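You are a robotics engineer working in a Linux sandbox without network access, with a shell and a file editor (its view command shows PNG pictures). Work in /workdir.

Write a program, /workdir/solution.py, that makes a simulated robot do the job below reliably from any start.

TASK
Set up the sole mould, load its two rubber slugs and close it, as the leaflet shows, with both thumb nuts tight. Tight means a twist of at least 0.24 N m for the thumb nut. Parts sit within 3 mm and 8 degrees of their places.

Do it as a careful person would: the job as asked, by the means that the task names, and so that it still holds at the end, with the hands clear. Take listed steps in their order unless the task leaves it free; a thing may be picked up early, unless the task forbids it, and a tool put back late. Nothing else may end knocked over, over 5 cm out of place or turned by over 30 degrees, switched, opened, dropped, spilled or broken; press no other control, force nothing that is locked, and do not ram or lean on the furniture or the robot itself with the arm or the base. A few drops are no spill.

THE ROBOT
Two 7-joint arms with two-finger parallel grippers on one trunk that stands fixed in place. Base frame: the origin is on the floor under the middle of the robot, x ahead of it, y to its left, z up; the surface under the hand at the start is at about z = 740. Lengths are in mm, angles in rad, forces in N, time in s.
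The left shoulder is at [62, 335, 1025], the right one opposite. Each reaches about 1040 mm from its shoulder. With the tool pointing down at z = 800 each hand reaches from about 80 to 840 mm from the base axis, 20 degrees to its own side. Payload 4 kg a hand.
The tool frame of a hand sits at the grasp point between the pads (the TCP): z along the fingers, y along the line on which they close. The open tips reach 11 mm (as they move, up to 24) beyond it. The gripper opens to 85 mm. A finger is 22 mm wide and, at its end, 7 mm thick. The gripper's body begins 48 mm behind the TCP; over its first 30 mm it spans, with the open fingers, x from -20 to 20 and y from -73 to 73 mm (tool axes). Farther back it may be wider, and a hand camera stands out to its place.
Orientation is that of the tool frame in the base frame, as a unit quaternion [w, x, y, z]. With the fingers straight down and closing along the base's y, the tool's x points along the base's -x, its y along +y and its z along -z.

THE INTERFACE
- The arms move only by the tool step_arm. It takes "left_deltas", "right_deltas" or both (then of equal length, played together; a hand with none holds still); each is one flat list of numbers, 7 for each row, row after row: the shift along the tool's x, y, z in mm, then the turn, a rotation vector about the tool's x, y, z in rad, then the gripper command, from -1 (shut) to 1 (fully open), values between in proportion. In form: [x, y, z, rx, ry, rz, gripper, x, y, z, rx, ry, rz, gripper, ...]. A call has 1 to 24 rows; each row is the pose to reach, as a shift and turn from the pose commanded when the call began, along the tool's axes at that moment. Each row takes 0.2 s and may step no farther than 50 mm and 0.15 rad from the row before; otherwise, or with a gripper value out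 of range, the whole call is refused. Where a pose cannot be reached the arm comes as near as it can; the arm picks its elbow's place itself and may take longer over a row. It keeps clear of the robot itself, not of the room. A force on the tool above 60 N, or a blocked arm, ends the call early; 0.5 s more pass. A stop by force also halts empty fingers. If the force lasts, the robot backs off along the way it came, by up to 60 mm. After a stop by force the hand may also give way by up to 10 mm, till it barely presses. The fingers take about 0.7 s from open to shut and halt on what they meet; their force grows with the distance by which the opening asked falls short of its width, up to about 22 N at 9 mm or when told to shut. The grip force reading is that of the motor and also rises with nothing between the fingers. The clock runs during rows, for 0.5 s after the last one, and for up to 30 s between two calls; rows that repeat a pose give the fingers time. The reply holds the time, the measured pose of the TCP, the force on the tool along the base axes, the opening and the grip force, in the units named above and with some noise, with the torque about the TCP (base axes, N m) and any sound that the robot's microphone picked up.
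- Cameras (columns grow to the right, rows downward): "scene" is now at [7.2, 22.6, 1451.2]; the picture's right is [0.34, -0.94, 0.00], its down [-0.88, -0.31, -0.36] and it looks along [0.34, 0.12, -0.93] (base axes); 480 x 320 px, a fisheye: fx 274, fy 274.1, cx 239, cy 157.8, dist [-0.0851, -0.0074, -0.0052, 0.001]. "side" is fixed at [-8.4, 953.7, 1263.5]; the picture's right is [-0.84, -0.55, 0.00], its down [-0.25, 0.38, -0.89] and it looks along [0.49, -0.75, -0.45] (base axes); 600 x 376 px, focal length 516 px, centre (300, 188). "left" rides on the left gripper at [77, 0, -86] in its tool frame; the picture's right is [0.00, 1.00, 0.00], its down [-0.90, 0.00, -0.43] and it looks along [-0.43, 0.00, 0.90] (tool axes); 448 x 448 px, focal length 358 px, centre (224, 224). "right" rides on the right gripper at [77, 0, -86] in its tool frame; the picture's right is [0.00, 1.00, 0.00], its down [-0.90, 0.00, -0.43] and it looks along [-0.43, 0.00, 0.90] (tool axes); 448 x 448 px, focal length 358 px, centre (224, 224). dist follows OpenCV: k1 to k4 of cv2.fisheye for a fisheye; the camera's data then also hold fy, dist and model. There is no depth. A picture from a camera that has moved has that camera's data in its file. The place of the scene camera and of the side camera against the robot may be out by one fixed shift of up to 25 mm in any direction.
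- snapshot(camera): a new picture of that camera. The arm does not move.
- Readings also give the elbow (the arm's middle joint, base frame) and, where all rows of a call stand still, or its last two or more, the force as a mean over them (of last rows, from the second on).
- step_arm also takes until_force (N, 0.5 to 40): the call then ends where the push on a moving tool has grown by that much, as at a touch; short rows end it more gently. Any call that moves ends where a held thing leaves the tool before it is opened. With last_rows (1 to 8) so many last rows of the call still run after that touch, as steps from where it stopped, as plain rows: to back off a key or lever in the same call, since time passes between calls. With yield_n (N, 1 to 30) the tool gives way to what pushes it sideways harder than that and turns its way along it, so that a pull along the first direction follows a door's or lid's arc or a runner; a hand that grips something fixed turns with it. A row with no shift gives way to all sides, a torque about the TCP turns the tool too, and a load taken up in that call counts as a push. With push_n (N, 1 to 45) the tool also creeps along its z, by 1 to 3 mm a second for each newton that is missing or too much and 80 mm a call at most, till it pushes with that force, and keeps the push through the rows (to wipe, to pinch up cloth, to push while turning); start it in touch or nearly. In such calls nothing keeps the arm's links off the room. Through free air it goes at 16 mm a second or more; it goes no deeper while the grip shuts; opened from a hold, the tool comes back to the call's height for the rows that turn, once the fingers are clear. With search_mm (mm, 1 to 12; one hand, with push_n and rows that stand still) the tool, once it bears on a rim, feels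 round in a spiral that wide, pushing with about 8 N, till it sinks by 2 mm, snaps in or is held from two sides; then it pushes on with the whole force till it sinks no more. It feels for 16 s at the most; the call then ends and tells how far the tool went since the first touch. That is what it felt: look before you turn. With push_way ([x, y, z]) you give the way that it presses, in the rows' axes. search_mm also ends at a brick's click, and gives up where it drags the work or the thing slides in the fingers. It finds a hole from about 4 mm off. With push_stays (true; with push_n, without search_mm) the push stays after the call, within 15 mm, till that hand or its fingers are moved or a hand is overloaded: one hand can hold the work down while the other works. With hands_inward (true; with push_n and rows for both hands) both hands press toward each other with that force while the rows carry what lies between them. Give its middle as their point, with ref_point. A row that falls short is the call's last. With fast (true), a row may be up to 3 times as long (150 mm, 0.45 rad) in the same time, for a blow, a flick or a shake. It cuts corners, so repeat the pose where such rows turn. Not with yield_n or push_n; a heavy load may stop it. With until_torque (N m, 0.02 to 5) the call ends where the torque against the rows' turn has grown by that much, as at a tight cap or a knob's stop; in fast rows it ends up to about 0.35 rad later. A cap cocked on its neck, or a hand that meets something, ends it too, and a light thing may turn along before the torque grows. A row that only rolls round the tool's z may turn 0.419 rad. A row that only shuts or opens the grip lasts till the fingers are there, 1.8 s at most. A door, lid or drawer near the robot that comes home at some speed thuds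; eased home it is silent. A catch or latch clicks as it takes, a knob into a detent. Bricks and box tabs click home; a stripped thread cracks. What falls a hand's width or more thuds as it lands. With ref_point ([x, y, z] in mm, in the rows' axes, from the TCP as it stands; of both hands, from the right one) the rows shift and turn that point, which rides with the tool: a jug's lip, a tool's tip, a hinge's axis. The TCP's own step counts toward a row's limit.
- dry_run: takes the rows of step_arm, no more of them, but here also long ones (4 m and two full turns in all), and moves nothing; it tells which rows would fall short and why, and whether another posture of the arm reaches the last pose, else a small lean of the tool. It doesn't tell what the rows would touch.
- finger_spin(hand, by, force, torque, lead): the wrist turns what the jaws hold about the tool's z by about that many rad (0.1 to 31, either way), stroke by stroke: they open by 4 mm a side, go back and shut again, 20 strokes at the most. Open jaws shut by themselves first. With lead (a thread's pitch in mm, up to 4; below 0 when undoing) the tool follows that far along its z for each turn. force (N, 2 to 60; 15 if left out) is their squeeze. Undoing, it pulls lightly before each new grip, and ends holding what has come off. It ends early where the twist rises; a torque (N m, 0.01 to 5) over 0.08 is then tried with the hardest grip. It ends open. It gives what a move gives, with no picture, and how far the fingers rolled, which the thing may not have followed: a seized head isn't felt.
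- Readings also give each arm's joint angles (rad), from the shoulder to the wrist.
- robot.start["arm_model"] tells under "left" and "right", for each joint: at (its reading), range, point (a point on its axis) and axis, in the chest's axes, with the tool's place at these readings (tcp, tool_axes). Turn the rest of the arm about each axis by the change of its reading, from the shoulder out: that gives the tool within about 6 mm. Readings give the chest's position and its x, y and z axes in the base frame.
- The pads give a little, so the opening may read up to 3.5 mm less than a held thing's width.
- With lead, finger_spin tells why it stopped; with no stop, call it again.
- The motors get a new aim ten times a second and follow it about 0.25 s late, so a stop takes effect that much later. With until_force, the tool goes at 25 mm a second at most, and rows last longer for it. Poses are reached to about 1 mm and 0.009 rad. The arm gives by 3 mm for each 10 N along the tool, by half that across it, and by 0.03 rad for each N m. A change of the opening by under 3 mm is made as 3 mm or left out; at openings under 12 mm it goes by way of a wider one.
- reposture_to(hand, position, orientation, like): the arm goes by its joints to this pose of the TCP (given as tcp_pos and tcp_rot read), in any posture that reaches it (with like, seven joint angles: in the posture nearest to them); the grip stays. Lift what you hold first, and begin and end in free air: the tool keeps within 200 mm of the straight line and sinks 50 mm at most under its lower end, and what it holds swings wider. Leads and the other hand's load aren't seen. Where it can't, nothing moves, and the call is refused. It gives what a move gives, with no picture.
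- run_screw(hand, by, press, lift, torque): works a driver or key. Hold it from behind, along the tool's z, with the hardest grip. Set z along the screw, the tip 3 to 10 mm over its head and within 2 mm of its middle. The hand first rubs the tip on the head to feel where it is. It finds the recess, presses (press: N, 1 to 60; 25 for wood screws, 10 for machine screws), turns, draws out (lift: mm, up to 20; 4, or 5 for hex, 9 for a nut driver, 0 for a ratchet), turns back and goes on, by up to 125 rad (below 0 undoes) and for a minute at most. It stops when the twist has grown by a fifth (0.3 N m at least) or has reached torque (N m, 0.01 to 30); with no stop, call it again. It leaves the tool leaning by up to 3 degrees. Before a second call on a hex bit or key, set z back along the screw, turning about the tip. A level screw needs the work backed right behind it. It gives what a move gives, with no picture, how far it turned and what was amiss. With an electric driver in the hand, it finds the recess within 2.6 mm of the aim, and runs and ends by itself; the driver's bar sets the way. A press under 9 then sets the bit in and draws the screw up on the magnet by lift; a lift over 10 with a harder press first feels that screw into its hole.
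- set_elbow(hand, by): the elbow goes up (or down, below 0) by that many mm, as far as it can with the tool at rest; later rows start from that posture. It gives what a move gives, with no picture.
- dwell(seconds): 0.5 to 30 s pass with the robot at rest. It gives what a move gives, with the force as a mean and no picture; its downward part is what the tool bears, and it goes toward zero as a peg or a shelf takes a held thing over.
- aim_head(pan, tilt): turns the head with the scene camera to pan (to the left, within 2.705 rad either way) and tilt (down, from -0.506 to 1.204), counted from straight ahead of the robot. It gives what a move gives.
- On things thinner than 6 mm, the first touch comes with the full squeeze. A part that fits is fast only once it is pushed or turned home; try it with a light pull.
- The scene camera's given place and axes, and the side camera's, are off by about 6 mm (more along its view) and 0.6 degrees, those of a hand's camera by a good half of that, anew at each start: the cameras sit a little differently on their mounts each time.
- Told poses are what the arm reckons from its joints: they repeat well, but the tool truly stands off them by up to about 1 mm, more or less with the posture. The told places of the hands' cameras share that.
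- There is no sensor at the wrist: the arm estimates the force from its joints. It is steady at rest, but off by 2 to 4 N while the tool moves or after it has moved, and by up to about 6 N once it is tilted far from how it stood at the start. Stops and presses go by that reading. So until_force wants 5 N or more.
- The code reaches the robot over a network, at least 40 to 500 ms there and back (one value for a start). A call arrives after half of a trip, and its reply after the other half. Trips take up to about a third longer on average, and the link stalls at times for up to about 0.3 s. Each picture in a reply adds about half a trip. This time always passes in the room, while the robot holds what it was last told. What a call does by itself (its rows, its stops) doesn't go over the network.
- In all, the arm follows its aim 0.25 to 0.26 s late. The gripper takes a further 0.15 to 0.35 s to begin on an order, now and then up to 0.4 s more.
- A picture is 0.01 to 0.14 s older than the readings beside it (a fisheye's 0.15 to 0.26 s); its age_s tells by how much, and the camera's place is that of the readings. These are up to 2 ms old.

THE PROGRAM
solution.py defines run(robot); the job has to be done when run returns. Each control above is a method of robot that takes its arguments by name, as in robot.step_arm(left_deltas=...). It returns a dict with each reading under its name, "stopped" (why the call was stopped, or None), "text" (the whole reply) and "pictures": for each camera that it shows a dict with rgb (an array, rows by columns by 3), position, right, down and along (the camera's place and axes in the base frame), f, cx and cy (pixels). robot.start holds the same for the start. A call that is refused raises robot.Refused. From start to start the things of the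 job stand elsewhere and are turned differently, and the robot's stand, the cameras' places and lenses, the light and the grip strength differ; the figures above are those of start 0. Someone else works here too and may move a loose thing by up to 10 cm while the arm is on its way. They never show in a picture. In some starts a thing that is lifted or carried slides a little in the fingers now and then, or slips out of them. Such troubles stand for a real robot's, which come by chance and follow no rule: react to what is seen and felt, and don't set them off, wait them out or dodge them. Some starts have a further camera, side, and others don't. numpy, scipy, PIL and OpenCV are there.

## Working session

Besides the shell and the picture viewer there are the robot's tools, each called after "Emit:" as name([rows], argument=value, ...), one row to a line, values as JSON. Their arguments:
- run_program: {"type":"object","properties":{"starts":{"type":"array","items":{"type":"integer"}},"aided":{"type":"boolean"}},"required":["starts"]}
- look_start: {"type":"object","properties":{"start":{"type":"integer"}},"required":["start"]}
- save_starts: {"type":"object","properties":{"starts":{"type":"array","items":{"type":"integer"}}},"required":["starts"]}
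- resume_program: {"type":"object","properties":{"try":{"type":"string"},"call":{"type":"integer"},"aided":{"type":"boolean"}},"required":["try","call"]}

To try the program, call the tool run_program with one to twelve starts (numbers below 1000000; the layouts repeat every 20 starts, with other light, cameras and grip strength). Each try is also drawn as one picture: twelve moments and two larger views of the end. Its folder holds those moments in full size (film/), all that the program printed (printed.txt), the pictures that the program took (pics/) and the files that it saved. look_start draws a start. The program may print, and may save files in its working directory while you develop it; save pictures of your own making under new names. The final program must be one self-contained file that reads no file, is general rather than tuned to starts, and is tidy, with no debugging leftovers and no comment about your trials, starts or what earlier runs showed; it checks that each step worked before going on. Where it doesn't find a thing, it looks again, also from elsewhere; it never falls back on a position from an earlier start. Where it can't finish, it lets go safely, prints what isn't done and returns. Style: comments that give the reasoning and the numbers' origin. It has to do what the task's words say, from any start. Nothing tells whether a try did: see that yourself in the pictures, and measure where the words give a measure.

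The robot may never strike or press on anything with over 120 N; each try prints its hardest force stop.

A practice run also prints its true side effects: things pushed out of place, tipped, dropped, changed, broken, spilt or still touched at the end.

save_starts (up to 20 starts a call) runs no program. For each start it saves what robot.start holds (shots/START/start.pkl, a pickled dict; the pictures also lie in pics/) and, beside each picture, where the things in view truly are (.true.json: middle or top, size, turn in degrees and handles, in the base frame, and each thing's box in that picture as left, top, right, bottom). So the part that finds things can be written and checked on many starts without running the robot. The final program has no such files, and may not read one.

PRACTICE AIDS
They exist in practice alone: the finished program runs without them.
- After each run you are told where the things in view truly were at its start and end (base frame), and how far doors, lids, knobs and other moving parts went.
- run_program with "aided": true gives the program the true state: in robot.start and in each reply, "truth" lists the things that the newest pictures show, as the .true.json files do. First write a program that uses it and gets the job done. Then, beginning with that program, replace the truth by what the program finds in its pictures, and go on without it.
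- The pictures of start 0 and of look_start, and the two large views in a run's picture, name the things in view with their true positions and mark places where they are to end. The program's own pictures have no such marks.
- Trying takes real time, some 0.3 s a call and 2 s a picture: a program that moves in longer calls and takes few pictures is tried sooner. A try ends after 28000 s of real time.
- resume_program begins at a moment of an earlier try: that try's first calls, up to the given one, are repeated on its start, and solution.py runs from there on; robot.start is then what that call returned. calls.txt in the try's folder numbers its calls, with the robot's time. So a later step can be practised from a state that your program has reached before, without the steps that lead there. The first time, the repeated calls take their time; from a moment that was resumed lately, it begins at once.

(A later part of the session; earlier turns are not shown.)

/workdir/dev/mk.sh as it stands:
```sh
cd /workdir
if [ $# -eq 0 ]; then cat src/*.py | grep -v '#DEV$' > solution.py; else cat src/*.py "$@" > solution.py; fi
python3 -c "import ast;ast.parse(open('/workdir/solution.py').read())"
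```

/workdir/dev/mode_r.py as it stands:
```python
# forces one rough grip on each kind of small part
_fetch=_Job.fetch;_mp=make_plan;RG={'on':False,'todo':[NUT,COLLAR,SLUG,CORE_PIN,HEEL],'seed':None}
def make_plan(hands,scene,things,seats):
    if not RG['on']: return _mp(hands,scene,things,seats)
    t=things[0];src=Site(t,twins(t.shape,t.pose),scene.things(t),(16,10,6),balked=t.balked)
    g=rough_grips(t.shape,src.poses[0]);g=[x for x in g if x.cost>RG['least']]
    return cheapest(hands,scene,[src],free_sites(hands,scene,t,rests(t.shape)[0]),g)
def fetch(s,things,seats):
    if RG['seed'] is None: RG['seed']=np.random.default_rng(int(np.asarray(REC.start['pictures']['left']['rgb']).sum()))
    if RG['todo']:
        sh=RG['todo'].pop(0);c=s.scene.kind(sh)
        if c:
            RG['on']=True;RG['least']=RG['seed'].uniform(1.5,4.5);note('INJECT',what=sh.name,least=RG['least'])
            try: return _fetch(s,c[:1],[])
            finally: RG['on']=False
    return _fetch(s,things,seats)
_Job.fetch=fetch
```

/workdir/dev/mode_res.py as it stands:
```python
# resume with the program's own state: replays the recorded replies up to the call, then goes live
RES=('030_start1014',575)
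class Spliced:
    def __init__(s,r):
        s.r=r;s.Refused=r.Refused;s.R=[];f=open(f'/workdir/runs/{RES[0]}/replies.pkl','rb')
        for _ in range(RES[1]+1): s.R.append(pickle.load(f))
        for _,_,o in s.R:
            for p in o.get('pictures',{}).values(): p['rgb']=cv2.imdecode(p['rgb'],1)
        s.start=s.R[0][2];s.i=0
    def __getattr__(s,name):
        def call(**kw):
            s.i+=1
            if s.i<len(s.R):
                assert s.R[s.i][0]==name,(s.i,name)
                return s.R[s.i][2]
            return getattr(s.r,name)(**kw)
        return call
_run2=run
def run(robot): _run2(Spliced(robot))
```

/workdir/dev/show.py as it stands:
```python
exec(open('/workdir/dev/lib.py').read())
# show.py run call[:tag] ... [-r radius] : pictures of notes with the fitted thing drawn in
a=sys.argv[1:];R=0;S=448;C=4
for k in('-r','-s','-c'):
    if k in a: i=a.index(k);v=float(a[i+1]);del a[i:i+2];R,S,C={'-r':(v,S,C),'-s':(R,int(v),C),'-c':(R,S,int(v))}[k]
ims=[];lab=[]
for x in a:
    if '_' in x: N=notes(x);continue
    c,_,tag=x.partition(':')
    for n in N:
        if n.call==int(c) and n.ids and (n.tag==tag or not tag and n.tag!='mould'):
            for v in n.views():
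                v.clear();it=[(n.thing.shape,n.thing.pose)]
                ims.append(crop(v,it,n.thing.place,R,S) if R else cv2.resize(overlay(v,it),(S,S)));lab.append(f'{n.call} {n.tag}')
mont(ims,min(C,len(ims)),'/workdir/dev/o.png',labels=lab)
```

View /workdir/runs/031_start1014/film.png

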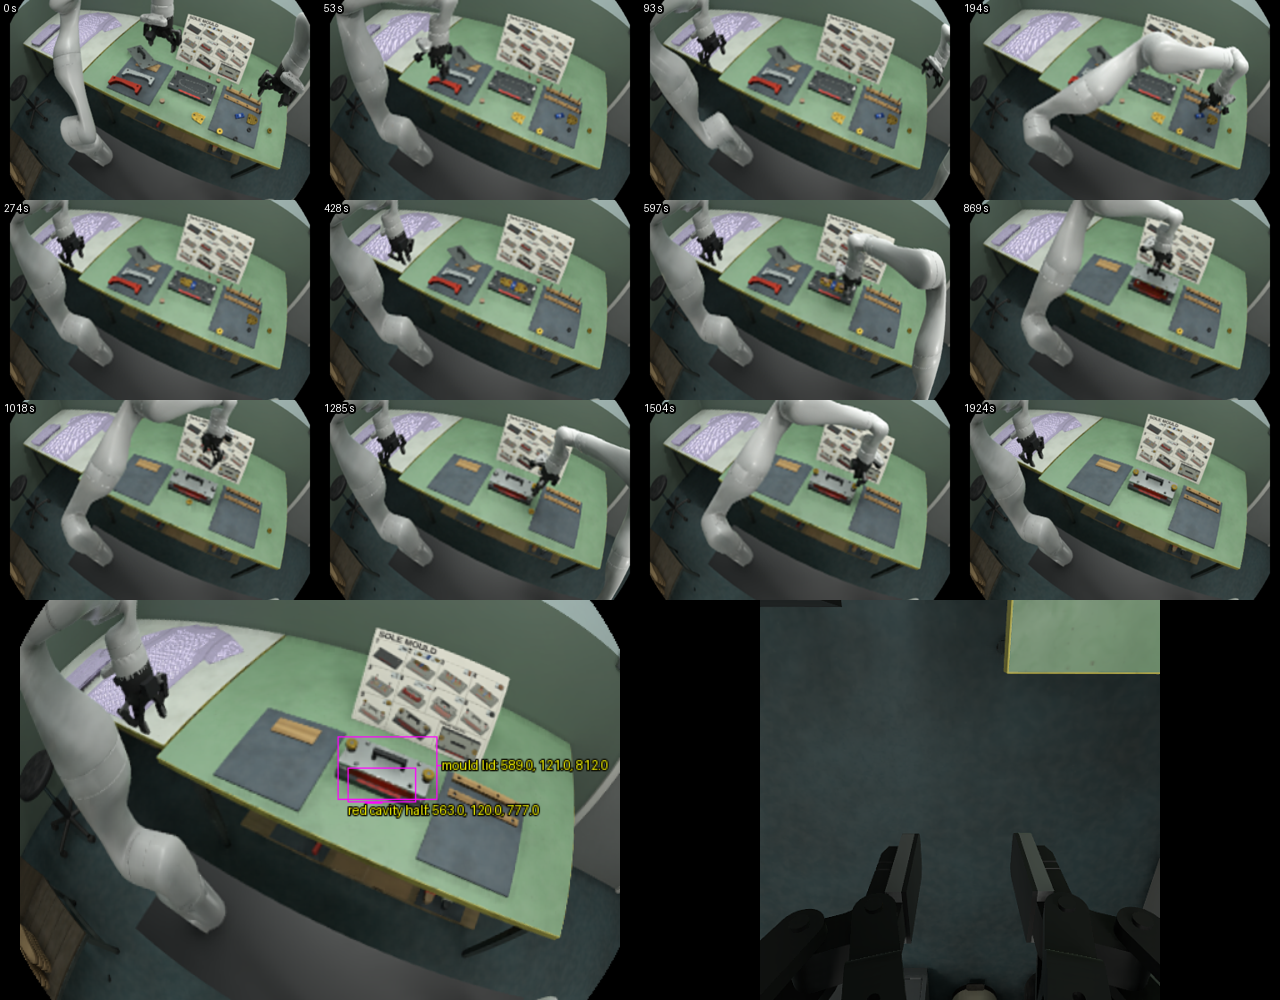

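```bash
cd /workdir; sh dev/mk.sh dev/tail.py dev/mode_r.py
```

```text
(no output)
```

Emit:
run_program(starts=[265,266,267,268], aided=true)

```text
start 265: the program ran to its end; ended at 2041 s after 724 calls; force stops 0; side effects: none; picture: runs/032_start265/film.png
truly, at the start (base frame, mm): guide pin middle [525.0, -124.0, 778.0], turned -90.0 degrees; guide pin middle [525.0, -188.0, 778.0], turned -90.0 degrees; guide pin middle [525.0, -252.0, 778.0], turned -90.0 degrees; guide pin middle [525.0, -316.0, 778.0], turned -90.0 degrees; core pin middle [540.0, -26.0, 752.0], turned -114.0 degrees; core pin middle [275.0, -182.0, 761.0], turned 170.0 degrees; core pin middle [490.0, -303.0, 761.0], turned 34.0 degrees; core pin middle [451.0, -321.0, 761.0], turned 167.0 degrees; heel tread plate middle [297.0, 158.0, 745.0], turned 47.0 degrees; size insert middle [398.0, -217.0, 754.0], turned -90.0 degrees; toe tread plate middle [371.0, -296.0, 754.0], turned -33.0 degrees; rubber slug middle [257.0, -265.0, 756.0], turned 53.0 degrees; rubber slug middle [534.0, 70.0, 747.0], turned -1.0 degrees; red cavity half middle [273.0, 317.0, 762.0], turned 80.0 degrees; silver cavity half middle [375.0, 360.0, 762.0], turned -90.0 degrees; mould lid middle [488.0, 360.0, 778.0], turned -90.0 degrees
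truly, at the end (base frame, mm): guide pin middle [480.0, -4.0, 777.0], turned -82.0 degrees; guide pin middle [400.0, -4.0, 777.0], turned -94.0 degrees; guide pin middle [480.0, 144.0, 777.0], turned 11.0 degrees; guide pin middle [400.0, 144.0, 777.0], turned -79.0 degrees; core pin middle [441.0, 93.0, 776.0], turned -109.0 degrees; core pin middle [445.0, 4.0, 776.0], turned 168.0 degrees; core pin middle [440.0, 137.0, 776.0], turned 91.0 degrees; core pin middle [440.0, 49.0, 776.0], turned 160.0 degrees; heel tread plate middle [440.0, 116.0, 769.0], turned -90.0 degrees; size insert middle [439.0, 70.0, 769.0], turned -90.0 degrees; toe tread plate middle [440.0, 25.0, 769.0], turned -90.0 degrees; rubber slug middle [441.0, 114.0, 781.0], turned 47.0 degrees; rubber slug middle [440.0, 27.0, 781.0], turned -51.0 degrees; red cavity half middle [413.0, 71.0, 777.0], turned -90.0 degrees; silver cavity half middle [467.0, 69.0, 777.0], turned -90.0 degrees; mould lid middle [440.0, 70.0, 812.0], turned -90.0 degrees
the fingers did not get round the collar; trying again
the fingers did not get round the size insert; trying again
the size insert is not where it was; trying again
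the guide pin left the fingers; trying again
the red half left the fingers; trying again
the red half left the fingers; trying again
The mould is loaded and closed, and both thumb nuts are tight.

start 266: the program ran to its end; ended at 2704 s after 759 calls; force stops 0; side effects: none; picture: runs/032_start266/film.png
truly, at the start (base frame, mm): guide pin middle [575.0, 76.0, 778.0], turned -90.0 degrees; guide pin middle [575.0, 12.0, 778.0], turned -90.0 degrees; guide pin middle [575.0, -52.0, 778.0], turned -90.0 degrees; guide pin middle [575.0, -116.0, 778.0], turned -90.0 degrees; core pin middle [362.0, -18.0, 761.0], turned -16.0 degrees; core pin middle [697.0, -207.0, 752.0], turned -120.0 degrees; core pin middle [520.0, -52.0, 761.0], turned -90.0 degrees; core pin middle [520.0, -116.0, 761.0], turned -90.0 degrees; heel tread plate middle [725.0, -95.0, 745.0], turned -95.0 degrees; size insert middle [468.0, -20.0, 754.0], turned -66.0 degrees; toe tread plate middle [448.0, -103.0, 754.0], turned -90.0 degrees; rubber slug middle [351.0, 297.0, 747.0], turned -46.0 degrees; rubber slug middle [478.0, -208.0, 747.0], turned -43.0 degrees; red cavity half middle [356.0, 539.0, 762.0], turned -87.0 degrees; silver cavity half middle [439.0, 559.0, 762.0], turned -86.0 degrees; mould lid middle [589.0, 611.0, 776.0], turned 90.0 degrees
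truly, at the end (base frame, mm): guide pin middle [530.0, 196.0, 777.0], turned -91.0 degrees; guide pin middle [530.0, 344.0, 777.0], turned -101.0 degrees; guide pin middle [450.0, 196.0, 777.0], turned -87.0 degrees; guide pin middle [450.0, 344.0, 777.0], turned -86.0 degrees; core pin middle [490.0, 249.0, 776.0], turned -15.0 degrees; heel tread plate middle [490.0, 316.0, 769.0], turned -90.0 degrees; size insert middle [489.0, 270.0, 769.0], turned -90.0 degrees; toe tread plate middle [490.0, 225.0, 769.0], turned -90.0 degrees; rubber slug middle [490.0, 313.0, 781.0], turned -29.0 degrees; rubber slug middle [489.0, 228.0, 781.0], turned -34.0 degrees; red cavity half middle [463.0, 270.0, 777.0], turned -90.0 degrees; silver cavity half middle [517.0, 270.0, 777.0], turned -90.0 degrees; mould lid middle [489.0, 270.0, 812.0], turned 90.0 degrees; clamp collar middle [489.0, 165.0, 803.0], turned -161.0 degrees; clamp collar middle [489.0, 376.0, 803.0], turned 161.0 degrees; thumb nut middle [490.0, 376.0, 816.0], turned 55.0 degrees
the fingers did not get round the heel plate; trying again
the thumb nut is not where it was; trying again
The mould is loaded and closed, and both thumb nuts are tight.

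start 267: the program ran to its end; ended at 2126 s after 798 calls; force stops 0; side effects: none; picture: runs/032_start267/film.png
truly, at the start (base frame, mm): guide pin middle [625.0, -24.0, 778.0], turned -90.0 degrees; guide pin middle [625.0, -88.0, 778.0], turned -90.0 degrees; guide pin middle [625.0, -152.0, 778.0], turned -90.0 degrees; guide pin middle [625.0, -216.0, 778.0], turned -90.0 degrees; core pin middle [651.0, 167.0, 752.0], turned -38.0 degrees; core pin middle [438.0, 123.0, 752.0], turned 150.0 degrees; core pin middle [570.0, -152.0, 761.0], turned -90.0 degrees; core pin middle [570.0, -216.0, 761.0], turned -90.0 degrees; heel tread plate middle [415.0, -81.0, 754.0], turned 111.0 degrees; size insert middle [521.0, -128.0, 754.0], turned -117.0 degrees; toe tread plate middle [498.0, -203.0, 754.0], turned -90.0 degrees; rubber slug middle [424.0, -244.0, 756.0], turned -127.0 degrees; rubber slug middle [764.0, -210.0, 747.0], turned -37.0 degrees; red cavity half middle [345.0, 533.0, 761.0], turned -87.0 degrees; silver cavity half middle [468.0, 489.0, 762.0], turned 84.0 degrees; mould lid middle [648.0, 503.0, 775.0], turned -2.0 degrees
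truly, at the end (base frame, mm): guide pin middle [500.0, 244.0, 777.0], turned -104.0 degrees; guide pin middle [580.0, 96.0, 777.0], turned -84.0 degrees; guide pin middle [580.0, 244.0, 777.0], turned -99.0 degrees; guide pin middle [500.0, 96.0, 777.0], turned -80.0 degrees; core pin middle [540.0, 192.0, 776.0], turned -31.0 degrees; core pin middle [545.0, 105.0, 776.0], turned 142.0 degrees; core pin middle [540.0, 237.0, 776.0], turned -144.0 degrees; core pin middle [540.0, 149.0, 776.0], turned -84.0 degrees; heel tread plate middle [540.0, 216.0, 769.0], turned -90.0 degrees; size insert middle [540.0, 170.0, 769.0], turned -90.0 degrees; toe tread plate middle [540.0, 125.0, 769.0], turned -90.0 degrees; rubber slug middle [540.0, 126.0, 781.0], turned -132.0 degrees; rubber slug middle [540.0, 213.0, 781.0], turned -50.0 degrees; red cavity half middle [513.0, 170.0, 777.0], turned -90.0 degrees; silver cavity half middle [567.0, 170.0, 777.0], turned -90.0 degrees; mould lid middle [540.0, 170.0, 812.0], turned -90.0 degrees
the fingers did not get round the heel plate; trying again
the fingers did not get round the heel plate; trying again
the heel plate is not where it was; trying again
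the core pin does not go into its place; trying again
the core pin is not where it was; trying again
The mould is loaded and closed, and both thumb nuts are tight.

start 268: the program ran to its end; ended at 2015 s after 1137 calls; force stops 0; side effects: none; picture: runs/032_start268/film.png
truly, at the start (base frame, mm): guide pin middle [525.0, -74.0, 778.0], turned -90.0 degrees; guide pin middle [525.0, -138.0, 778.0], turned -90.0 degrees; guide pin middle [525.0, -202.0, 778.0], turned -90.0 degrees; guide pin middle [525.0, -266.0, 778.0], turned -90.0 degrees; core pin middle [297.0, 171.0, 752.0], turned 33.0 degrees; core pin middle [579.0, -296.0, 752.0], turned 29.0 degrees; core pin middle [470.0, -202.0, 761.0], turned -90.0 degrees; core pin middle [470.0, -266.0, 761.0], turned -90.0 degrees; heel tread plate middle [299.0, 64.0, 745.0], turned -152.0 degrees; size insert middle [372.0, -198.0, 754.0], turned -107.0 degrees; toe tread plate middle [411.0, -288.0, 754.0], turned -72.0 degrees; rubber slug middle [317.0, 220.0, 747.0], turned 65.0 degrees; rubber slug middle [239.0, -8.0, 747.0], turned -60.0 degrees; red cavity half middle [278.0, 400.0, 762.0], turned -92.0 degrees; silver cavity half middle [364.0, 397.0, 762.0], turned -92.0 degrees; mould lid middle [476.0, 394.0, 778.0], turned -92.0 degrees
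truly, at the end (base frame, mm): guide pin middle [525.0, -74.0, 778.0], turned -90.0 degrees; guide pin middle [525.0, -138.0, 778.0], turned -90.0 degrees; guide pin middle [525.0, -202.0, 778.0], turned -90.0 degrees; guide pin middle [525.0, -266.0, 778.0], turned -90.0 degrees; core pin middle [300.0, -44.0, 761.0], turned -31.0 degrees; core pin middle [390.0, -152.0, 761.0], turned -31.0 degrees; heel tread plate middle [440.0, 166.0, 769.0], turned -90.0 degrees; size insert middle [440.0, 120.0, 769.0], turned -90.0 degrees; toe tread plate middle [441.0, 74.0, 769.0], turned -90.0 degrees; rubber slug middle [317.0, 220.0, 747.0], turned 65.0 degrees; rubber slug middle [247.0, 10.0, 747.0], turned -57.0 degrees; red cavity half middle [278.0, 400.0, 762.0], turned -92.0 degrees; silver cavity half middle [364.0, 397.0, 762.0], turned -92.0 degrees; mould lid middle [476.0, 394.0, 778.0], turned -92.0 degrees; clamp collar middle [444.0, 162.0, 779.0], turned 113.0 degrees; clamp collar middle [445.0, -71.0, 754.0], turned -150.0 degrees
the heel plate left the fingers; trying again
the core pin does not go into its place; trying again
the core pin does not go into its place; trying again
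the core pin does not go into its place; trying again
the core pin does not go into its place; trying again
the core pin does not go into its place; trying again
the core pin does not go into its place; trying again
the core pin left the fingers; trying again
the core pin does not go into its place; trying again
the core pin does not go into its place; trying again
the core pin does not go into its place; trying again
the core pin does not go into its place; trying again
the core pin does not go into its place; trying again
the core pin does not go into its place; trying again
Not done: the core pin and the parts after it are not fitted.
```

```bash
cd /workdir; grep -v " cand \| mould \| near \| load " runs/032_start268/log.txt | cut -c1-150 | head -90
```

```text
62 126s survey [440.0 119.9 764.0] 1 1 1 1 1 1 2 2 2 4 4 fix[0.91 0.94 0.86 0.88 0.91 1.0 0.87]
62 126s INJECT what=thumb nut least=3.5
66 169s plan right thumb nut c6.1 p34 o16 RELAY[354.0 -98.0]
68 174s measure thumb nut s0.73 [316.0 -290.4 757.0] t0 joint=0.84 moved=[0.21 0.33 0.01]
68 174s plan right thumb nut c5.6 p34 o16 RELAY[354.0 -80.0]
71 191s grasp thumb nut s1.00 short=0.32 width=31.7 want=30.8 force=[1.0 0.3 0.3]
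77 202s down err=[-0.09 0.11 -0.02] force=[0.7 -1.4 -0.9] width=31.7
79 205s INJECT what=collar least=1.5
82 222s plan right collar c4.7 p18 o16 RELAY[300.0 64.0]
84 227s measure collar s0.78 [316.5 -358.6 745.0] t0 tru[0.49 0.4 -0.02]t0 joint=0.86 moved=[0.4 -0.24 -0]
84 227s plan right collar c4.4 p18 o16 RELAY[300.0 64.0]
88 239s grasp collar s1.00 tru[0.49 0.4 -0.02]t0 short=0.54 width=23.7 want=23.5 force=[1.6 0.2 -1.2]
97 254s down err=[0.28 -0.08 -0.23] force=[-0.4 0 0.6] width=23.7
99 257s INJECT what=slug least=4.3
102 288s plan right slug c7.2 p18 o16 RELAY[246.0 10.0]
104 292s measure slug s0.86 [238.8 -7.9 747.0] t0 tru[-0.18 0.06 0]t0 joint=0.9 moved=[0.42 -0.1 -0]
104 292s plan right slug c7.0 p18 o16 RELAY[246.0 10.0]
107 321s grasp slug s1.00 tru[-0.18 0.06 0]t0 short=0.57 width=23.7 want=25.0 force=[0.5 0.3 0.7]
113 330s down err=[0.44 0.14 0.16] force=[2.5 -0.6 0.6] width=23.7
115 333s INJECT what=core pin least=1.8
122 363s plan right core pin c4.9 p0 o16 RELAY[408.0 -116.0]
124 367s measure core pin s0.85 [579.2 -295.4 752.3] t0 tru[0.2 0.62 0.34]t0 joint=0.85 moved=[0.29 0.47 -0.01]
124 367s plan right core pin c4.4 p0 o16 RELAY[408.0 -116.0]
127 385s grasp core pin s1.00 tru[0.2 0.62 0.34]t0 short=0.35 width=9.9 want=9.8 force=[1.6 -0.5 0.5]
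136 399s down err=[-0.44 0.58 -0.16] force=[0.7 1.4 0.3] width=9.9
138 402s INJECT what=heel plate least=2.9
141 427s plan right heel plate c8.3 p0 o16 RELAY[336.0 118.0]
144 433s measure heel plate s0.89 [299.6 64.1 745.0] t0 tru[0.64 0.14 -0.04]t0 joint=0.9 moved=[0.27 -0.44 -0.03]
144 433s plan right heel plate c8.0 p0 o16 RELAY[336.0 118.0]
146 456s measure heel plate s0.89 [299.5 64.3 744.9] t0 tru[0.54 0.35 -0.05]t0 joint=0.91 moved=[-0.1 0.2 -0.01]
146 456s plan right heel plate c8.2 p0 o16 RELAY[336.0 118.0]
149 483s grasp heel plate s1.00 tru[0.54 0.35 -0.05]t0 short=0.74 width=66.0 want=66.6 force=[2.5 1.7 -0.2]
155 494s down err=[0.12 -0.11 -0.22] force=[1.5 0.8 -2.7] width=66.0
165 516s plan left size insert c2.6 p0 o16 seat[440.0 120.0]
167 521s face size insert s0.92 tru[-0.14 0.15 0.01]t0 contrast=0.77 facing=0.88
167 521s measure size insert s0.92 [371.9 -198.0 754.0] t0 tru[-0.14 -0.04 0.02]t0 joint=0.92 moved=[0.41 -0.16 0.04]
167 521s plan left size insert c1.8 p0 o16 seat[440.0 120.0]
170 527s grasp size insert s1.00 tru[-0.14 -0.04 0.02]t0 short=0.4 width=23.9 want=23.8 force=[0.2 0 0.1]
176 538s down err=[0.51 0.12 0.19] force=[-0.1 -0.7 2.1] width=23.9
179 541s seated size insert s0.92 tru[-0.27 -0.17 0.24]t0 off=[0 0.52 0.46] turn=[-0.43 -0.14 0.37] ratings=[0.92 0.81]
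182 548s plan left heel plate c6.9 p0 o16 RELAY[354.0 -170.0]
184 552s face heel plate s0.83 tru[-0.36 0.27 0]t0 contrast=0.79 facing=0.87
184 552s measure heel plate s0.77 [336.6 118.2 745.0] t0 tru[-0.41 0.22 -0.01]t0 joint=0.83 moved=[0.49 0.32 0.22]
184 552s plan left heel plate c6.9 p0 o16 RELAY[354.0 -170.0]
187 560s grasp heel plate s1.00 tru[-0.41 0.22 -0.01]t0 short=0.56 width=65.3 want=65 force=[0.5 -0.8 2.5]
189 564s reply stopped=stopped in row 4 (left hand): the held thing left the tool; the commanded pose is now the measured one extra={}
189 564s TROUBLE text=the heel plate left the fingers
194 574s base base s0.86 moved=[0.15 0.08]
194 574s unseen heel plate s0.11 ratings=[0.45 0]
202 595s face heel plate s0.80 tru[0.23 -0.15 0.01]t0 contrast=0.83 facing=0.9
202 595s measure heel plate s0.80 [337.3 120.1 745.0] t0 tru[0.29 0.07 -0]t0 joint=0.8 moved=[-0.13 0.35 -0.01]
202 595s seated size insert s0.89 tru[-0.43 0.17 0.16]t0 off=[-0.16 -0 0.18] turn=[-0.31 1.0 0.26] ratings=[0.89 0.82]
204 599s plan left heel plate c7.3 p14 o16 RELAY[354.0 -170.0]
206 603s face heel plate s0.81 tru[0.24 -0.34 -0]t0 contrast=0.93 facing=0.76
206 603s measure heel plate s0.70 [337.3 119.6 745.0] t0 tru[0.31 -0.44 -0.01]t0 joint=0.81 moved=[0.02 -0.5 -0.01]
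206 603s plan left heel plate c6.9 p14 o16 RELAY[354.0 -170.0]
209 611s grasp heel plate s1.00 tru[0.31 -0.44 -0.01]t0 short=0.46 width=65.3 want=65 force=[1.1 -1.1 -0.7]
217 624s down err=[0.73 -0.29 -0.21] force=[-0.7 2.5 2.5] width=65.3
222 632s plan left heel plate c2.1 p0 o16 seat[440.0 165.0]
224 636s face heel plate s0.79 tru[0.16 -0.03 0.01]t0 contrast=0.78 facing=0.87
224 636s measure heel plate s0.79 [355.2 -169.9 754.0] t0 tru[0.19 0.12 -0]t0 joint=0.79 moved=[0.49 0.37 0.22]
224 636s plan left heel plate c1.8 p0 o16 seat[440.0 165.0]
227 643s grasp heel plate s1.00 tru[0.19 0.12 -0]t0 short=1.1 width=47.6 want=47.6 force=[-0.1 -0.7 0.3]
234 655s down err=[-0.19 -0.62 -0.06] force=[0.1 -1.9 -2.9] width=47.6
237 658s seated heel plate s0.83 tru[-0.04 0.1 -0.13]t0 off=[0.68 0.35 -0.19] turn=[0.09 0.25 0.25] ratings=[0.83 0.78]
245 674s plan right toe plate c3.2 p0 o10 seat[440.0 74.0]
248 680s face toe plate s0.91 tru[0.05 0.19 -0.01]t0 contrast=0.42 facing=0.87
248 680s measure toe plate s0.89 [410.9 -287.8 754.0] t0 tru[-0.09 0.16 -0.04]t0 joint=0.91 moved=[-0.11 -0.17 -0.03]
248 680s plan right toe plate c2.8 p0 o10 seat[440.0 74.0]
251 687s grasp toe plate s1.00 tru[-0.09 0.16 -0.04]t0 short=0.35 width=59.3 want=59.1 force=[0.6 2.3 0.4]
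257 699s down err=[0.18 0.61 -0.02] force=[1.8 1.9 -2.3] width=59.3
260 702s seated toe plate s0.92 tru[-0.69 -0 -0.37]t0 off=[0.22 0.55 -0.24] turn=[0.37 -0.21 0.11] ratings=[0.92 0.95]
264 709s plan right core pin c1.8 p0 o16 seat[440.0 142.0]
266 713s measure core pin s0.87 [297.1 171.2 752.4] t0 tru[0.15 0.17 0.35]t0 joint=0.91 moved=[-0 -0.67 -0]
266 713s plan right core pin c1.8 p0 o16 seat[440.0 142.0]
269 720s grasp core pin s1.00 tru[0.15 0.17 0.35]t0 short=0.87 width=9.9 want=9.9 force=[1.5 0.8 0.9]
272 724s rim off=[0.48 -0.18 0] seen=0.61 fits=0.35
275 729s binds err=[0.19 0.39 7.7] force=[1.3 0.9 -0.2]
276 731s down err=[0.39 0.09 7.5] force=[1.6 0.9 -0.5] width=9.9
277 731s rim off=[0 -0.09 0] seen=0.25 fits=0.01
277 731s under low=7.2 high=8.4
281 737s binds err=[0.44 0.23 7.5] force=[2.3 0.2 -0.7]
282 739s down err=[0.24 0.13 7.4] force=[1.6 0.3 -0.3] width=9.9
283 739s rim off=[0.2 -0.31 0] seen=0.25 fits=0.04
283 739s under low=7.2 high=8.4
288 746s binds err=[0.64 -0.22 7.5] force=[1.1 -0.2 -0.1]
289 748s down err=[0.14 -0.22 7.3] force=[1.7 0.7 0.3] width=9.9
290 748s rim off=[-0.04 -0.12 0] seen=0.21 fits=0.01
290 748s under low=7.1 high=8.3
295 755s binds err=[-0.35 0.29 7.7] force=[2.0 0.4 -0.7]
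```

View /workdir/runs/032_start268/film.png

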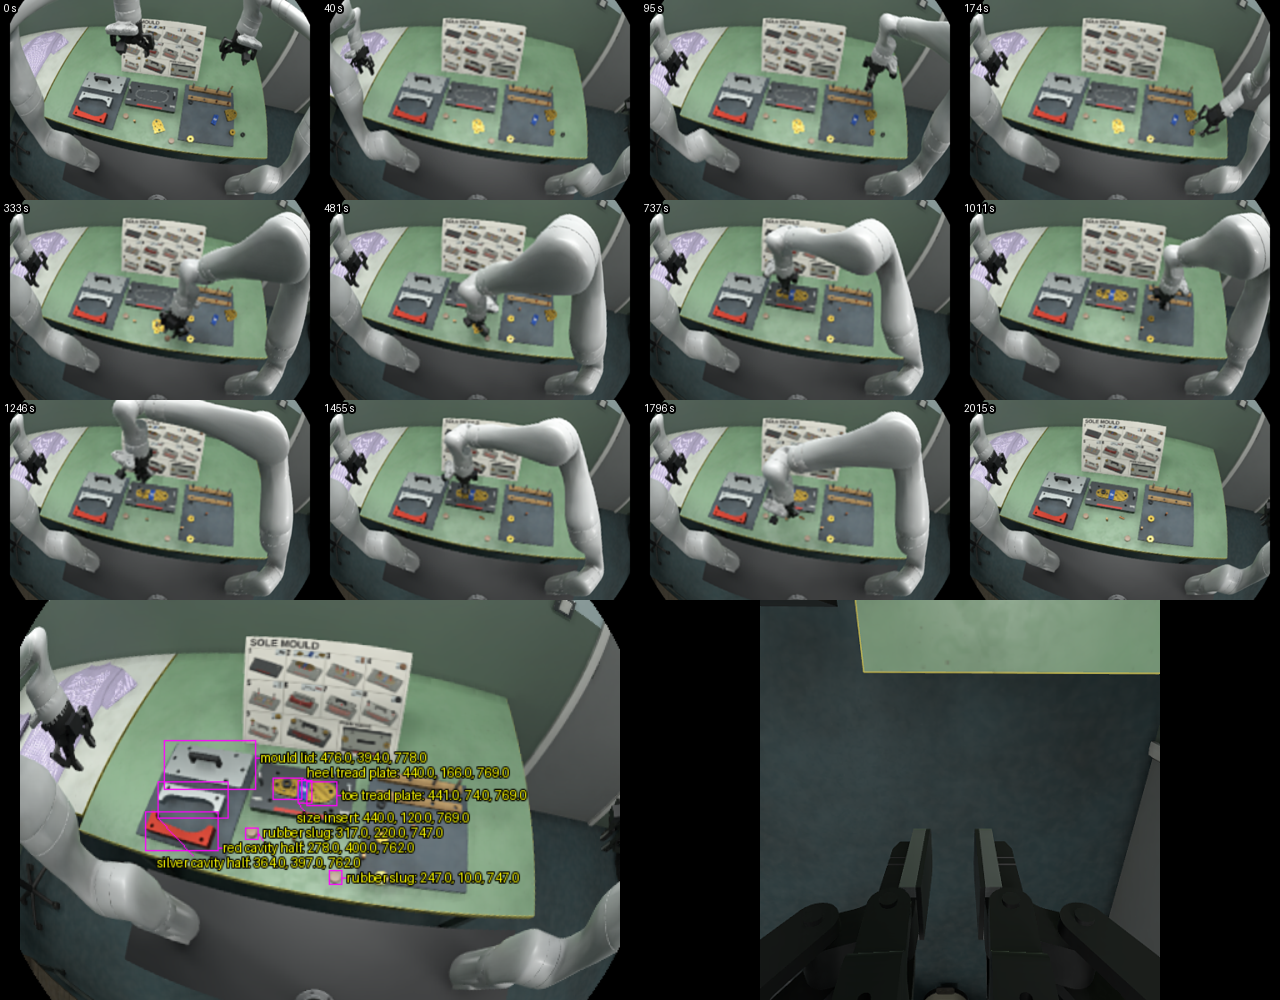

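```bash
cd /workdir && grep -v " cand \| mould \| near \| load \| face " runs/032_start267/log.txt | awk '$1<480' | grep "INJECT\|TROUBLE\|RELAY\|grasp\|down\|under\|rim\|binds" | cut -c1-130 | sed -n 18,110p; grep END runs/032*/log.txt
```

```text
129 424s plan right core pin c5.1 p18 o16 RELAY[426.0 82.0]
132 444s grasp core pin s1.00 tru[0.59 -0.33 0.35]t0 short=0.4 width=10.0 want=9.7 force=[-0.9 1.8 -1.2]
138 454s down err=[0.82 0.18 0.11] force=[-3.0 -1.2 8.0] width=10.0
141 458s INJECT what=heel plate least=4.0
144 474s plan right heel plate c6.5 p34 o16 RELAY[390.0 -44.0]
146 479s plan right heel plate c6.2 p34 o16 RELAY[390.0 -62.0]
149 494s grasp heel plate s1.00 tru[-0.34 0.12 -0.05]t0 short=0.26 width=47.5 want=58.6 force=[-1.4 -2.4 3.6]
151 498s TROUBLE text=the fingers did not get round the heel plate
165 528s grasp size insert s1.00 tru[-0.16 -0.09 0.04]t0 short=0.83 width=24.0 want=23.8 force=[-0.9 0.9 2.7]
172 540s down err=[0.8 0.37 0.38] force=[0.9 0.1 1.6] width=24.0
187 568s grasp heel plate s1.00 tru[-0.56 -0.08 0]t0 short=0.44 width=0 want=47.6 force=[0.5 1.2 4.0]
189 571s TROUBLE text=the fingers did not get round the heel plate
195 584s TROUBLE text=the heel plate is not where it was
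214 624s grasp heel plate s1.00 tru[0.22 -0.45 -0.01]t0 short=0.71 width=47.5 want=47.6 force=[2.4 -1.1 0.1]
221 639s down err=[0.15 -0.61 -0.18] force=[0.1 -0.5 -2.0] width=47.5
238 670s grasp toe plate s1.00 tru[0.78 -0.26 -0.03]t0 short=0.78 width=59.2 want=59.1 force=[-1.4 -0.4 2.1]
246 684s down err=[0.13 0.37 0.31] force=[-0.4 -0.6 1.4] width=59.2
261 708s grasp core pin s1.00 tru[0.53 -0.64 0.34]t0 short=0.43 width=10.0 want=9.9 force=[-0.4 -1.1 0.4]
265 713s rim off=[-0.11 -0.3 0] seen=0.68 fits=0.58
268 720s down err=[-0.26 0 0.18] force=[-1.9 0 0.5] width=10.0
283 750s grasp core pin s1.00 tru[-0.09 -0.31 0.36]t0 short=0.63 width=10.0 want=9.9 force=[1.0 -1.5 1.0]
286 754s rim off=[0.39 -0.26 0] seen=0.61 fits=0.6
289 760s down err=[-0.54 0.18 0.22] force=[1.1 0.2 2.3] width=10.0
304 790s grasp core pin s1.00 tru[0.13 0.01 0.36]t0 short=0.31 width=10.0 want=9.9 force=[-0.5 -1.0 0.9]
307 796s rim off=[-0.24 0.01 -0] seen=0.75 fits=0.61
310 801s down err=[0.39 0.06 -0.17] force=[-2.8 0.9 5.5] width=10.0
326 836s grasp core pin s1.00 tru[0.03 0.14 2.9]t0 short=0.66 width=10.0 want=9.9 force=[-0.1 -2.7 0.5]
330 843s rim off=[0 0 0] seen=0 fits=0
333 848s down err=[0.18 -0.22 11.3] force=[0.7 -1.1 -0.1] width=10.0
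334 848s rim off=[0 0 0] seen=0 fits=0
334 848s under low=9.7 high=11.6
338 854s down err=[0.18 0.62 10.0] force=[-0.6 -1.2 -0.1] width=10.0
339 854s rim off=[0.37 0.19 0] seen=0.46 fits=0.45
339 854s under low=10.0 high=11.1
343 860s down err=[0.52 -0.48 9.7] force=[1.0 0.3 -2.1] width=10.0
344 860s rim off=[0.41 0.18 0] seen=0.43 fits=0.42
344 860s under low=10.0 high=11.1
349 867s down err=[0.05 -1.6 9.5] force=[1.3 1.4 -0.6] width=10.0
350 867s rim off=[0.25 0.39 0] seen=0.18 fits=0.17
350 867s under low=9.7 high=11.6
354 872s down err=[0.59 -0.65 10.4] force=[-0.5 -0.1 0] width=10.0
355 872s rim off=[0.33 0.43 0] seen=0.29 fits=0.27
355 872s under low=10.0 high=11.1
359 878s down err=[-0.09 -0.48 10.0] force=[0.6 -1.1 2.1] width=10.0
360 878s rim off=[0.42 0.37 0] seen=0.29 fits=0.28
360 878s under low=10.0 high=11.1
364 884s down err=[0.72 0.12 9.5] force=[2.0 -1.3 -0.8] width=10.0
365 884s rim off=[0.21 0.66 0] seen=0.14 fits=0.14
365 884s under low=10.0 high=11.1
370 890s down err=[0.58 0.07 9.6] force=[-0.3 -1.4 -0.4] width=10.0
371 890s rim off=[0.19 0.44 0] seen=0.07 fits=0.07
371 890s under low=9.9 high=11.2
374 894s TROUBLE text=the core pin does not go into its place
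379 904s down err=[0.11 -0.25 -0.48] force=[1.4 1.4 2.0] width=10.0
393 932s TROUBLE text=the core pin is not where it was
404 958s plan left core pin c6.0 p45 o16 RELAY[444.0 -80.0]
406 964s plan left core pin c5.7 p45 o16 RELAY[444.0 -80.0]
409 971s grasp core pin s1.00 tru[0.72 -0.26 -0.08]t90 short=0.47 width=10.0 want=9.9 force=[-0.3 -1.4 3.3]
417 988s down err=[-0.19 0.83 -0.01] force=[3.3 -1.2 1.6] width=10.0
430 1013s grasp core pin s1.00 tru[0.09 0.21 0.36]t0 short=0.4 width=10.0 want=9.9 force=[-0.3 -1.7 2.0]
433 1018s rim off=[0.34 0.49 0] seen=0.61 fits=0.59
436 1025s down err=[0.03 0.38 0.59] force=[1.5 1.0 1.3] width=10.0
450 1048s grasp slug s1.00 tru[-0.16 -0.02 0.01]t0 short=0.17 width=26.0 want=26 force=[-2.0 -1.0 3.0]
458 1061s down err=[0.39 -0.16 0.18] force=[-1.4 0.2 2.6] width=26.0
469 1082s grasp slug s1.00 tru[0 -0.05 0.7]t0 short=0.43 width=26.0 want=26 force=[0.5 -1.2 3.2]
475 1093s down err=[0.45 -0.56 0.89] force=[-1.4 -1.1 1.3] width=26.0
runs/032_start265/log.txt:724 2041s END real=2122.3 cpu=274.7
runs/032_start266/log.txt:759 2704s END real=3117.8 cpu=211.4
runs/032_start267/log.txt:798 2126s END real=2277.1 cpu=294.9
runs/032_start268/log.txt:1137 2015s END real=1981.0 cpu=282.3
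```

```bash
cd /workdir && for s in 265 266; do grep -B4 "TROUBLE" runs/032_start$s/log.txt | grep -v " cand \| mould \| near \| load \| face " | cut -c1-150 | head -24; done; grep -n "class Relief" -A 48 src/*.py | cut -d- -f3- | cut -c1-130
```

```text
98 246s plan right collar c5.6 p18 o16 RELAY[282.0 -8.0]
100 251s measure collar s0.78 [287.5 -25.2 745.0] t0 joint=0.79 moved=[0.62 -0.02 -0.04]
100 251s plan right collar c5.5 p18 o16 RELAY[300.0 28.0]
103 267s grasp collar s1.00 short=0.21 width=0 want=23.3 force=[2.6 -2.0 7.3]
106 271s TROUBLE text=the fingers did not get round the collar
--
168 541s measure size insert s0.94 [398.4 -217.3 754.0] t0 tru[0.41 -0.33 -0.03]t0 joint=0.94 moved=[0.56 -0.21 -0.01]
168 541s plan left size insert c1.8 p0 o16 seat[440.0 70.0]
171 548s grasp size insert s1.00 tru[0.41 -0.33 -0.03]t0 short=0.42 width=0 want=23.8 force=[0.7 -0.8 1.0]
173 551s TROUBLE text=the fingers did not get round the size insert
180 566s plan right size insert c4.3 p26 o16 seat[440.0 70.0]
182 572s measure size insert s0.06 [384.2 -250.4 754.0] t180 joint=0.06 moved=[-14.2 -33.1 0.03]
182 572s TROUBLE text=the size insert is not where it was
--
414 1007s measure guide pin s0.81 [525.2 -251.8 777.9] t0 tru[0.16 0.2 -0.11]t0 joint=0.85 moved=[-0.14 -0.09 -0.12]
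414 1007s plan right guide pin c1.8 p0 o16 seat[400.0 144.0]
417 1014s grasp guide pin s1.00 tru[0.16 0.2 -0.11]t0 short=0.45 width=9.9 want=9.9 force=[2.6 -0.5 0.9]
419 1018s reply stopped=stopped in row 7 (right hand): the held thing left the tool; the commanded pose is now the measured one extra={}
419 1018s TROUBLE text=the guide pin left the fingers
--
502 1193s measure red half s0.84 [273.0 317.5 762.0] t0 tru[-0.01 0.48 -0.03]t0 joint=0.92 moved=[0.05 0.18 0.58]
502 1193s plan right red half c4.0 p0 o16 seat[413.0 70.0]
507 1202s grasp red half s1.00 tru[-0.01 0.48 -0.03]t0 short=0.39 width=25.2 want=25.3 force=[0.4 2.1 2.1]
509 1205s reply stopped=stopped in row 4 (right hand): the held thing left the tool; the commanded pose is now the measured one extra={}
153 448s measure heel plate s0.94 [727.0 -95.7 745.0] t0 tru[2.0 -0.68 0]t0 joint=0.94 moved=[1.4 -0.24 0.01]
153 448s plan right heel plate c8.7 p18 o16 RELAY[354.0 190.0]
156 458s grasp heel plate s1.00 tru[2.0 -0.68 0]t0 short=0.81 width=64.0 want=68.3 force=[-2.2 -0.6 3.1]
158 461s TROUBLE text=the fingers did not get round the heel plate
--
540 1174s seated collar s0.82 tru[-0.34 -0.3 0.15]t0 off=[-0.46 0.02 0.03] turn=[0.83 -0.41 -0.16] ratings=[0.82 0.94]
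545 1182s plan left thumb nut c2.1 p0 o16 seat[490.0 376.0]
547 1186s measure thumb nut s0.04 [324.4 66.8 757.0] t0 joint=0.05 moved=[-12.2 2.3 0.2]
547 1186s TROUBLE text=the thumb nut is not where it was
src/d_scene.py:45:class Relief:
    """The height of the table and the given things over a grid."""

    def __init__(self, things, area=TABLE_AREA, step=3.0):
        self.low, self.step = np.array(area[0], float), step
        self.grid = np.dstack(np.meshgrid(*[np.arange(a, b, step) for a, b in zip(*area)], indexing="ij"))
        self.height = np.full(self.grid.shape[:2], TABLE, np.float32)
        self.widened = {}
        for thing in things:
            for solid in thing.shape.solids:
                corners = apply(thing.pose, solid.corners)
                window = tuple(slice(a.min(), a.max() + 1) for a in self.cells(corners))
                above = np.insert(self.grid[window], 2, 2000, axis=2)
                enter, leave = solid.span(apply(inv(thing.pose), above), -thing.pose[2, :3])
                self.height[window] = np.maximum(self.height[window], np.where(enter < leave, 2000 - enter, 0))

    def cells(self, points):
        index = np.clip(np.rint((points[..., :2] - self.low) / self.step), 0, np.array(self.height.shape) - 1)
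        return index[..., 0].astype(int), index[..., 1].astype(int)

    def disc(self, radius):
        return cv2.getStructuringElement(cv2.MORPH_ELLIPSE, (2 * int(round(radius / self.step)) + 1,) * 2)

    def under(self, points, margin=0):
        """The greatest height within margin of each point."""
        if margin not in self.widened:
            self.widened[margin] = cv2.dilate(self.height, self.disc(margin))
        return self.widened[margin][self.cells(points)]

    def headroom(self, poses, points, margin):
        """For each pose, the least height over the relief of some points that ride on it."""
        points = points @ poses[:, :3, :3].transpose(0, 2, 1) + poses[:, None, :3, 3]
        return (points[..., 2] - self.under(points, margin)).min(1)

    def floor(self):
        """The heights without what is too narrow to lie on, such as pins and racks."""
        return cv2.morphologyEx(self.height, cv2.MORPH_OPEN, self.disc(16))


def around(point, radius):
    return np.maximum(point[:2] - radius, TABLE_AREA[0]), np.minimum(point[:2] + radius, TABLE_AREA[1])


def rests(shape):
    """The ways in which a thing may be found: right way up, on its side or straight edge, upside down."""
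    every = np.eye(4), ON_BACK.get(shape, inv(ON_SIDE) if shape is TOE else ON_SIDE), UPSIDE_DOWN
    return every[:3 if shape in (NUT, *PLATES) else 1 if shape is LID else 2]
```

```bash
cd /workdir && awk '$1>=316 && $1<=345' runs/032_start267/log.txt | grep -v " cand " | cut -c1-170; awk '$1>=374 && $1<=394' runs/032_start267/log.txt | grep -v " cand " | cut -c1-170; python3 dev/show.py 032_start267 323:measure 330:load 334:load 339:load -s 2 2>&1 | tail -3
```

```text
321 825s plan left core pin c3.5 p14 o16 seat[540.0 236.0]
323 829s measure core pin s0.73 [570.0 -151.9 763.9] t2 tru[0.03 0.14 2.9]t0 joint=0.73 moved=[-0.49 0.31 2.5]
323 829s plan left core pin c2.9 p14 o16 seat[540.0 236.0]
326 836s grasp core pin s1.00 tru[0.03 0.14 2.9]t0 short=0.66 width=10.0 want=9.9 force=[-0.1 -2.7 0.5]
330 843s load core pin s0.73 tru[0.24 -1.6 2.2]t3 rated=[0.55 0.73] off=[2.2 -0.13 0.8 0.13 9.5 0.1]
330 843s mould base s0.85 n=140 off=[-0.09 0.11 -0.03 -0.08]
330 843s rim off=[0 0 0] seen=0 fits=0
332 846s near err=[-0.22 0.08 -0.25]
333 848s down err=[0.18 -0.22 11.3] force=[0.7 -1.1 -0.1] width=10.0
334 848s load core pin s0.71 tru[0.36 -2.5 0.36]t9 rated=[0.6 0.71] off=[0.3 0.05 1.3 -0.09 5.0 0.01]
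334 848s mould base s0.85 n=116 off=[-0.08 0.22 -0.23 0.02]
334 848s rim off=[0 0 0] seen=0 fits=0
334 848s under low=9.7 high=11.6
337 852s near err=[0.18 -0.48 -0.6]
338 854s down err=[0.18 0.62 10.0] force=[-0.6 -1.2 -0.1] width=10.0
339 854s load core pin s0.66 tru[0.26 -3.6 -0.66]t20 rated=[0.57 0.66] off=[0.54 -0.09 -0.22 -0.03 -0.07 0]
339 854s mould base s0.83 n=125 off=[0.05 0.34 -0.12 -0.04]
339 854s rim off=[0.37 0.19 0] seen=0.46 fits=0.45
339 854s under low=10.0 high=11.1
342 858s near err=[0.32 0.72 -0.19]
343 860s down err=[0.52 -0.48 9.7] force=[1.0 0.3 -2.1] width=10.0
344 860s load core pin s0.46 tru[0.64 -4.8 -0.66]t24 rated=[0.43 0.46] off=[0.43 0.06 -0.4 -0.04 0.09 0.01]
344 860s mould base s0.86 n=126 off=[0 0.35 -0.11 -0.07]
344 860s rim off=[0.41 0.18 0] seen=0.43 fits=0.42
344 860s under low=10.0 high=11.1
374 894s TROUBLE text=the core pin does not go into its place
376 898s load core pin s0.61 tru[-4.8 -5.4 -1.1]t35 rated=[0.59 0.61] off=[-0.37 0.04 -0.16 0.01 0.01 0.01]
378 901s near err=[0.61 -0.15 -0.18]
379 904s down err=[0.11 -0.25 -0.48] force=[1.4 1.4 2.0] width=10.0
389 922s base base s0.89 moved=[0.16 0.02]
389 922s unseen core pin s0.09 ratings=[0.37 0]
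389 922s mould base s0.81 n=268 off=[-0.08 0.16 -0.01 0.02]
389 922s seated size insert s0.75 tru[0.41 0.31 0.27]t0 off=[-0.15 0.6 0.27] turn=[-0.05 1.3 -0.47] ratings=[0.75 0.82]
389 922s mould base s0.80 n=270 off=[-0.08 0.14 -0 0.02]
389 922s seated heel plate s0.83 tru[0.09 -0.4 -0.05]t0 off=[-0.06 0.46 -0.06] turn=[-0.34 -0.07 0.04] ratings=[0.83 0.97]
389 922s mould base s0.81 n=264 off=[-0.09 0.14 -0 0.02]
389 922s seated toe plate s0.84 tru[0.54 0.05 0.26]t0 off=[-0.51 0.3 0.26] turn=[-0.18 -0.2 -0.3] ratings=[0.84 0.93]
389 922s mould base s0.81 n=268 off=[-0.08 0.14 -0 0.02]
389 922s seated core pin s0.79 tru[-0.6 -0.55 0.58]t0 off=[0.69 -0.76 0.22] turn=[-0.39 -0.26 -0.02] ratings=[0.79 0.56]
389 922s mould base s0.81 n=268 off=[-0.08 0.14 -0 0.02]
389 922s seated core pin s0.75 tru[0.14 0.18 0.75]t0 off=[-0.04 0.04 0.39] turn=[0.69 -0.21 -0.02] ratings=[0.75 0.89]
389 922s mould base s0.81 n=268 off=[-0.08 0.14 -0 0.02]
389 922s seated core pin s0.75 tru[0.23 0.34 0.67]t0 off=[-0.2 0.1 0.31] turn=[0.15 -0.7 -0.02] ratings=[0.75 0.53]
391 927s plan left core pin c1.9 p0 o16 seat[540.0 236.0]
393 932s measure core pin s0.12 [388.9 -15.9 761.3] t0 tru[1.9 -8.9 7.3]t90 joint=0.23 moved=[-1.2 -7.6 0.46]
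393 932s TROUBLE text=the core pin is not where it was
```

View /workdir/dev/o.png

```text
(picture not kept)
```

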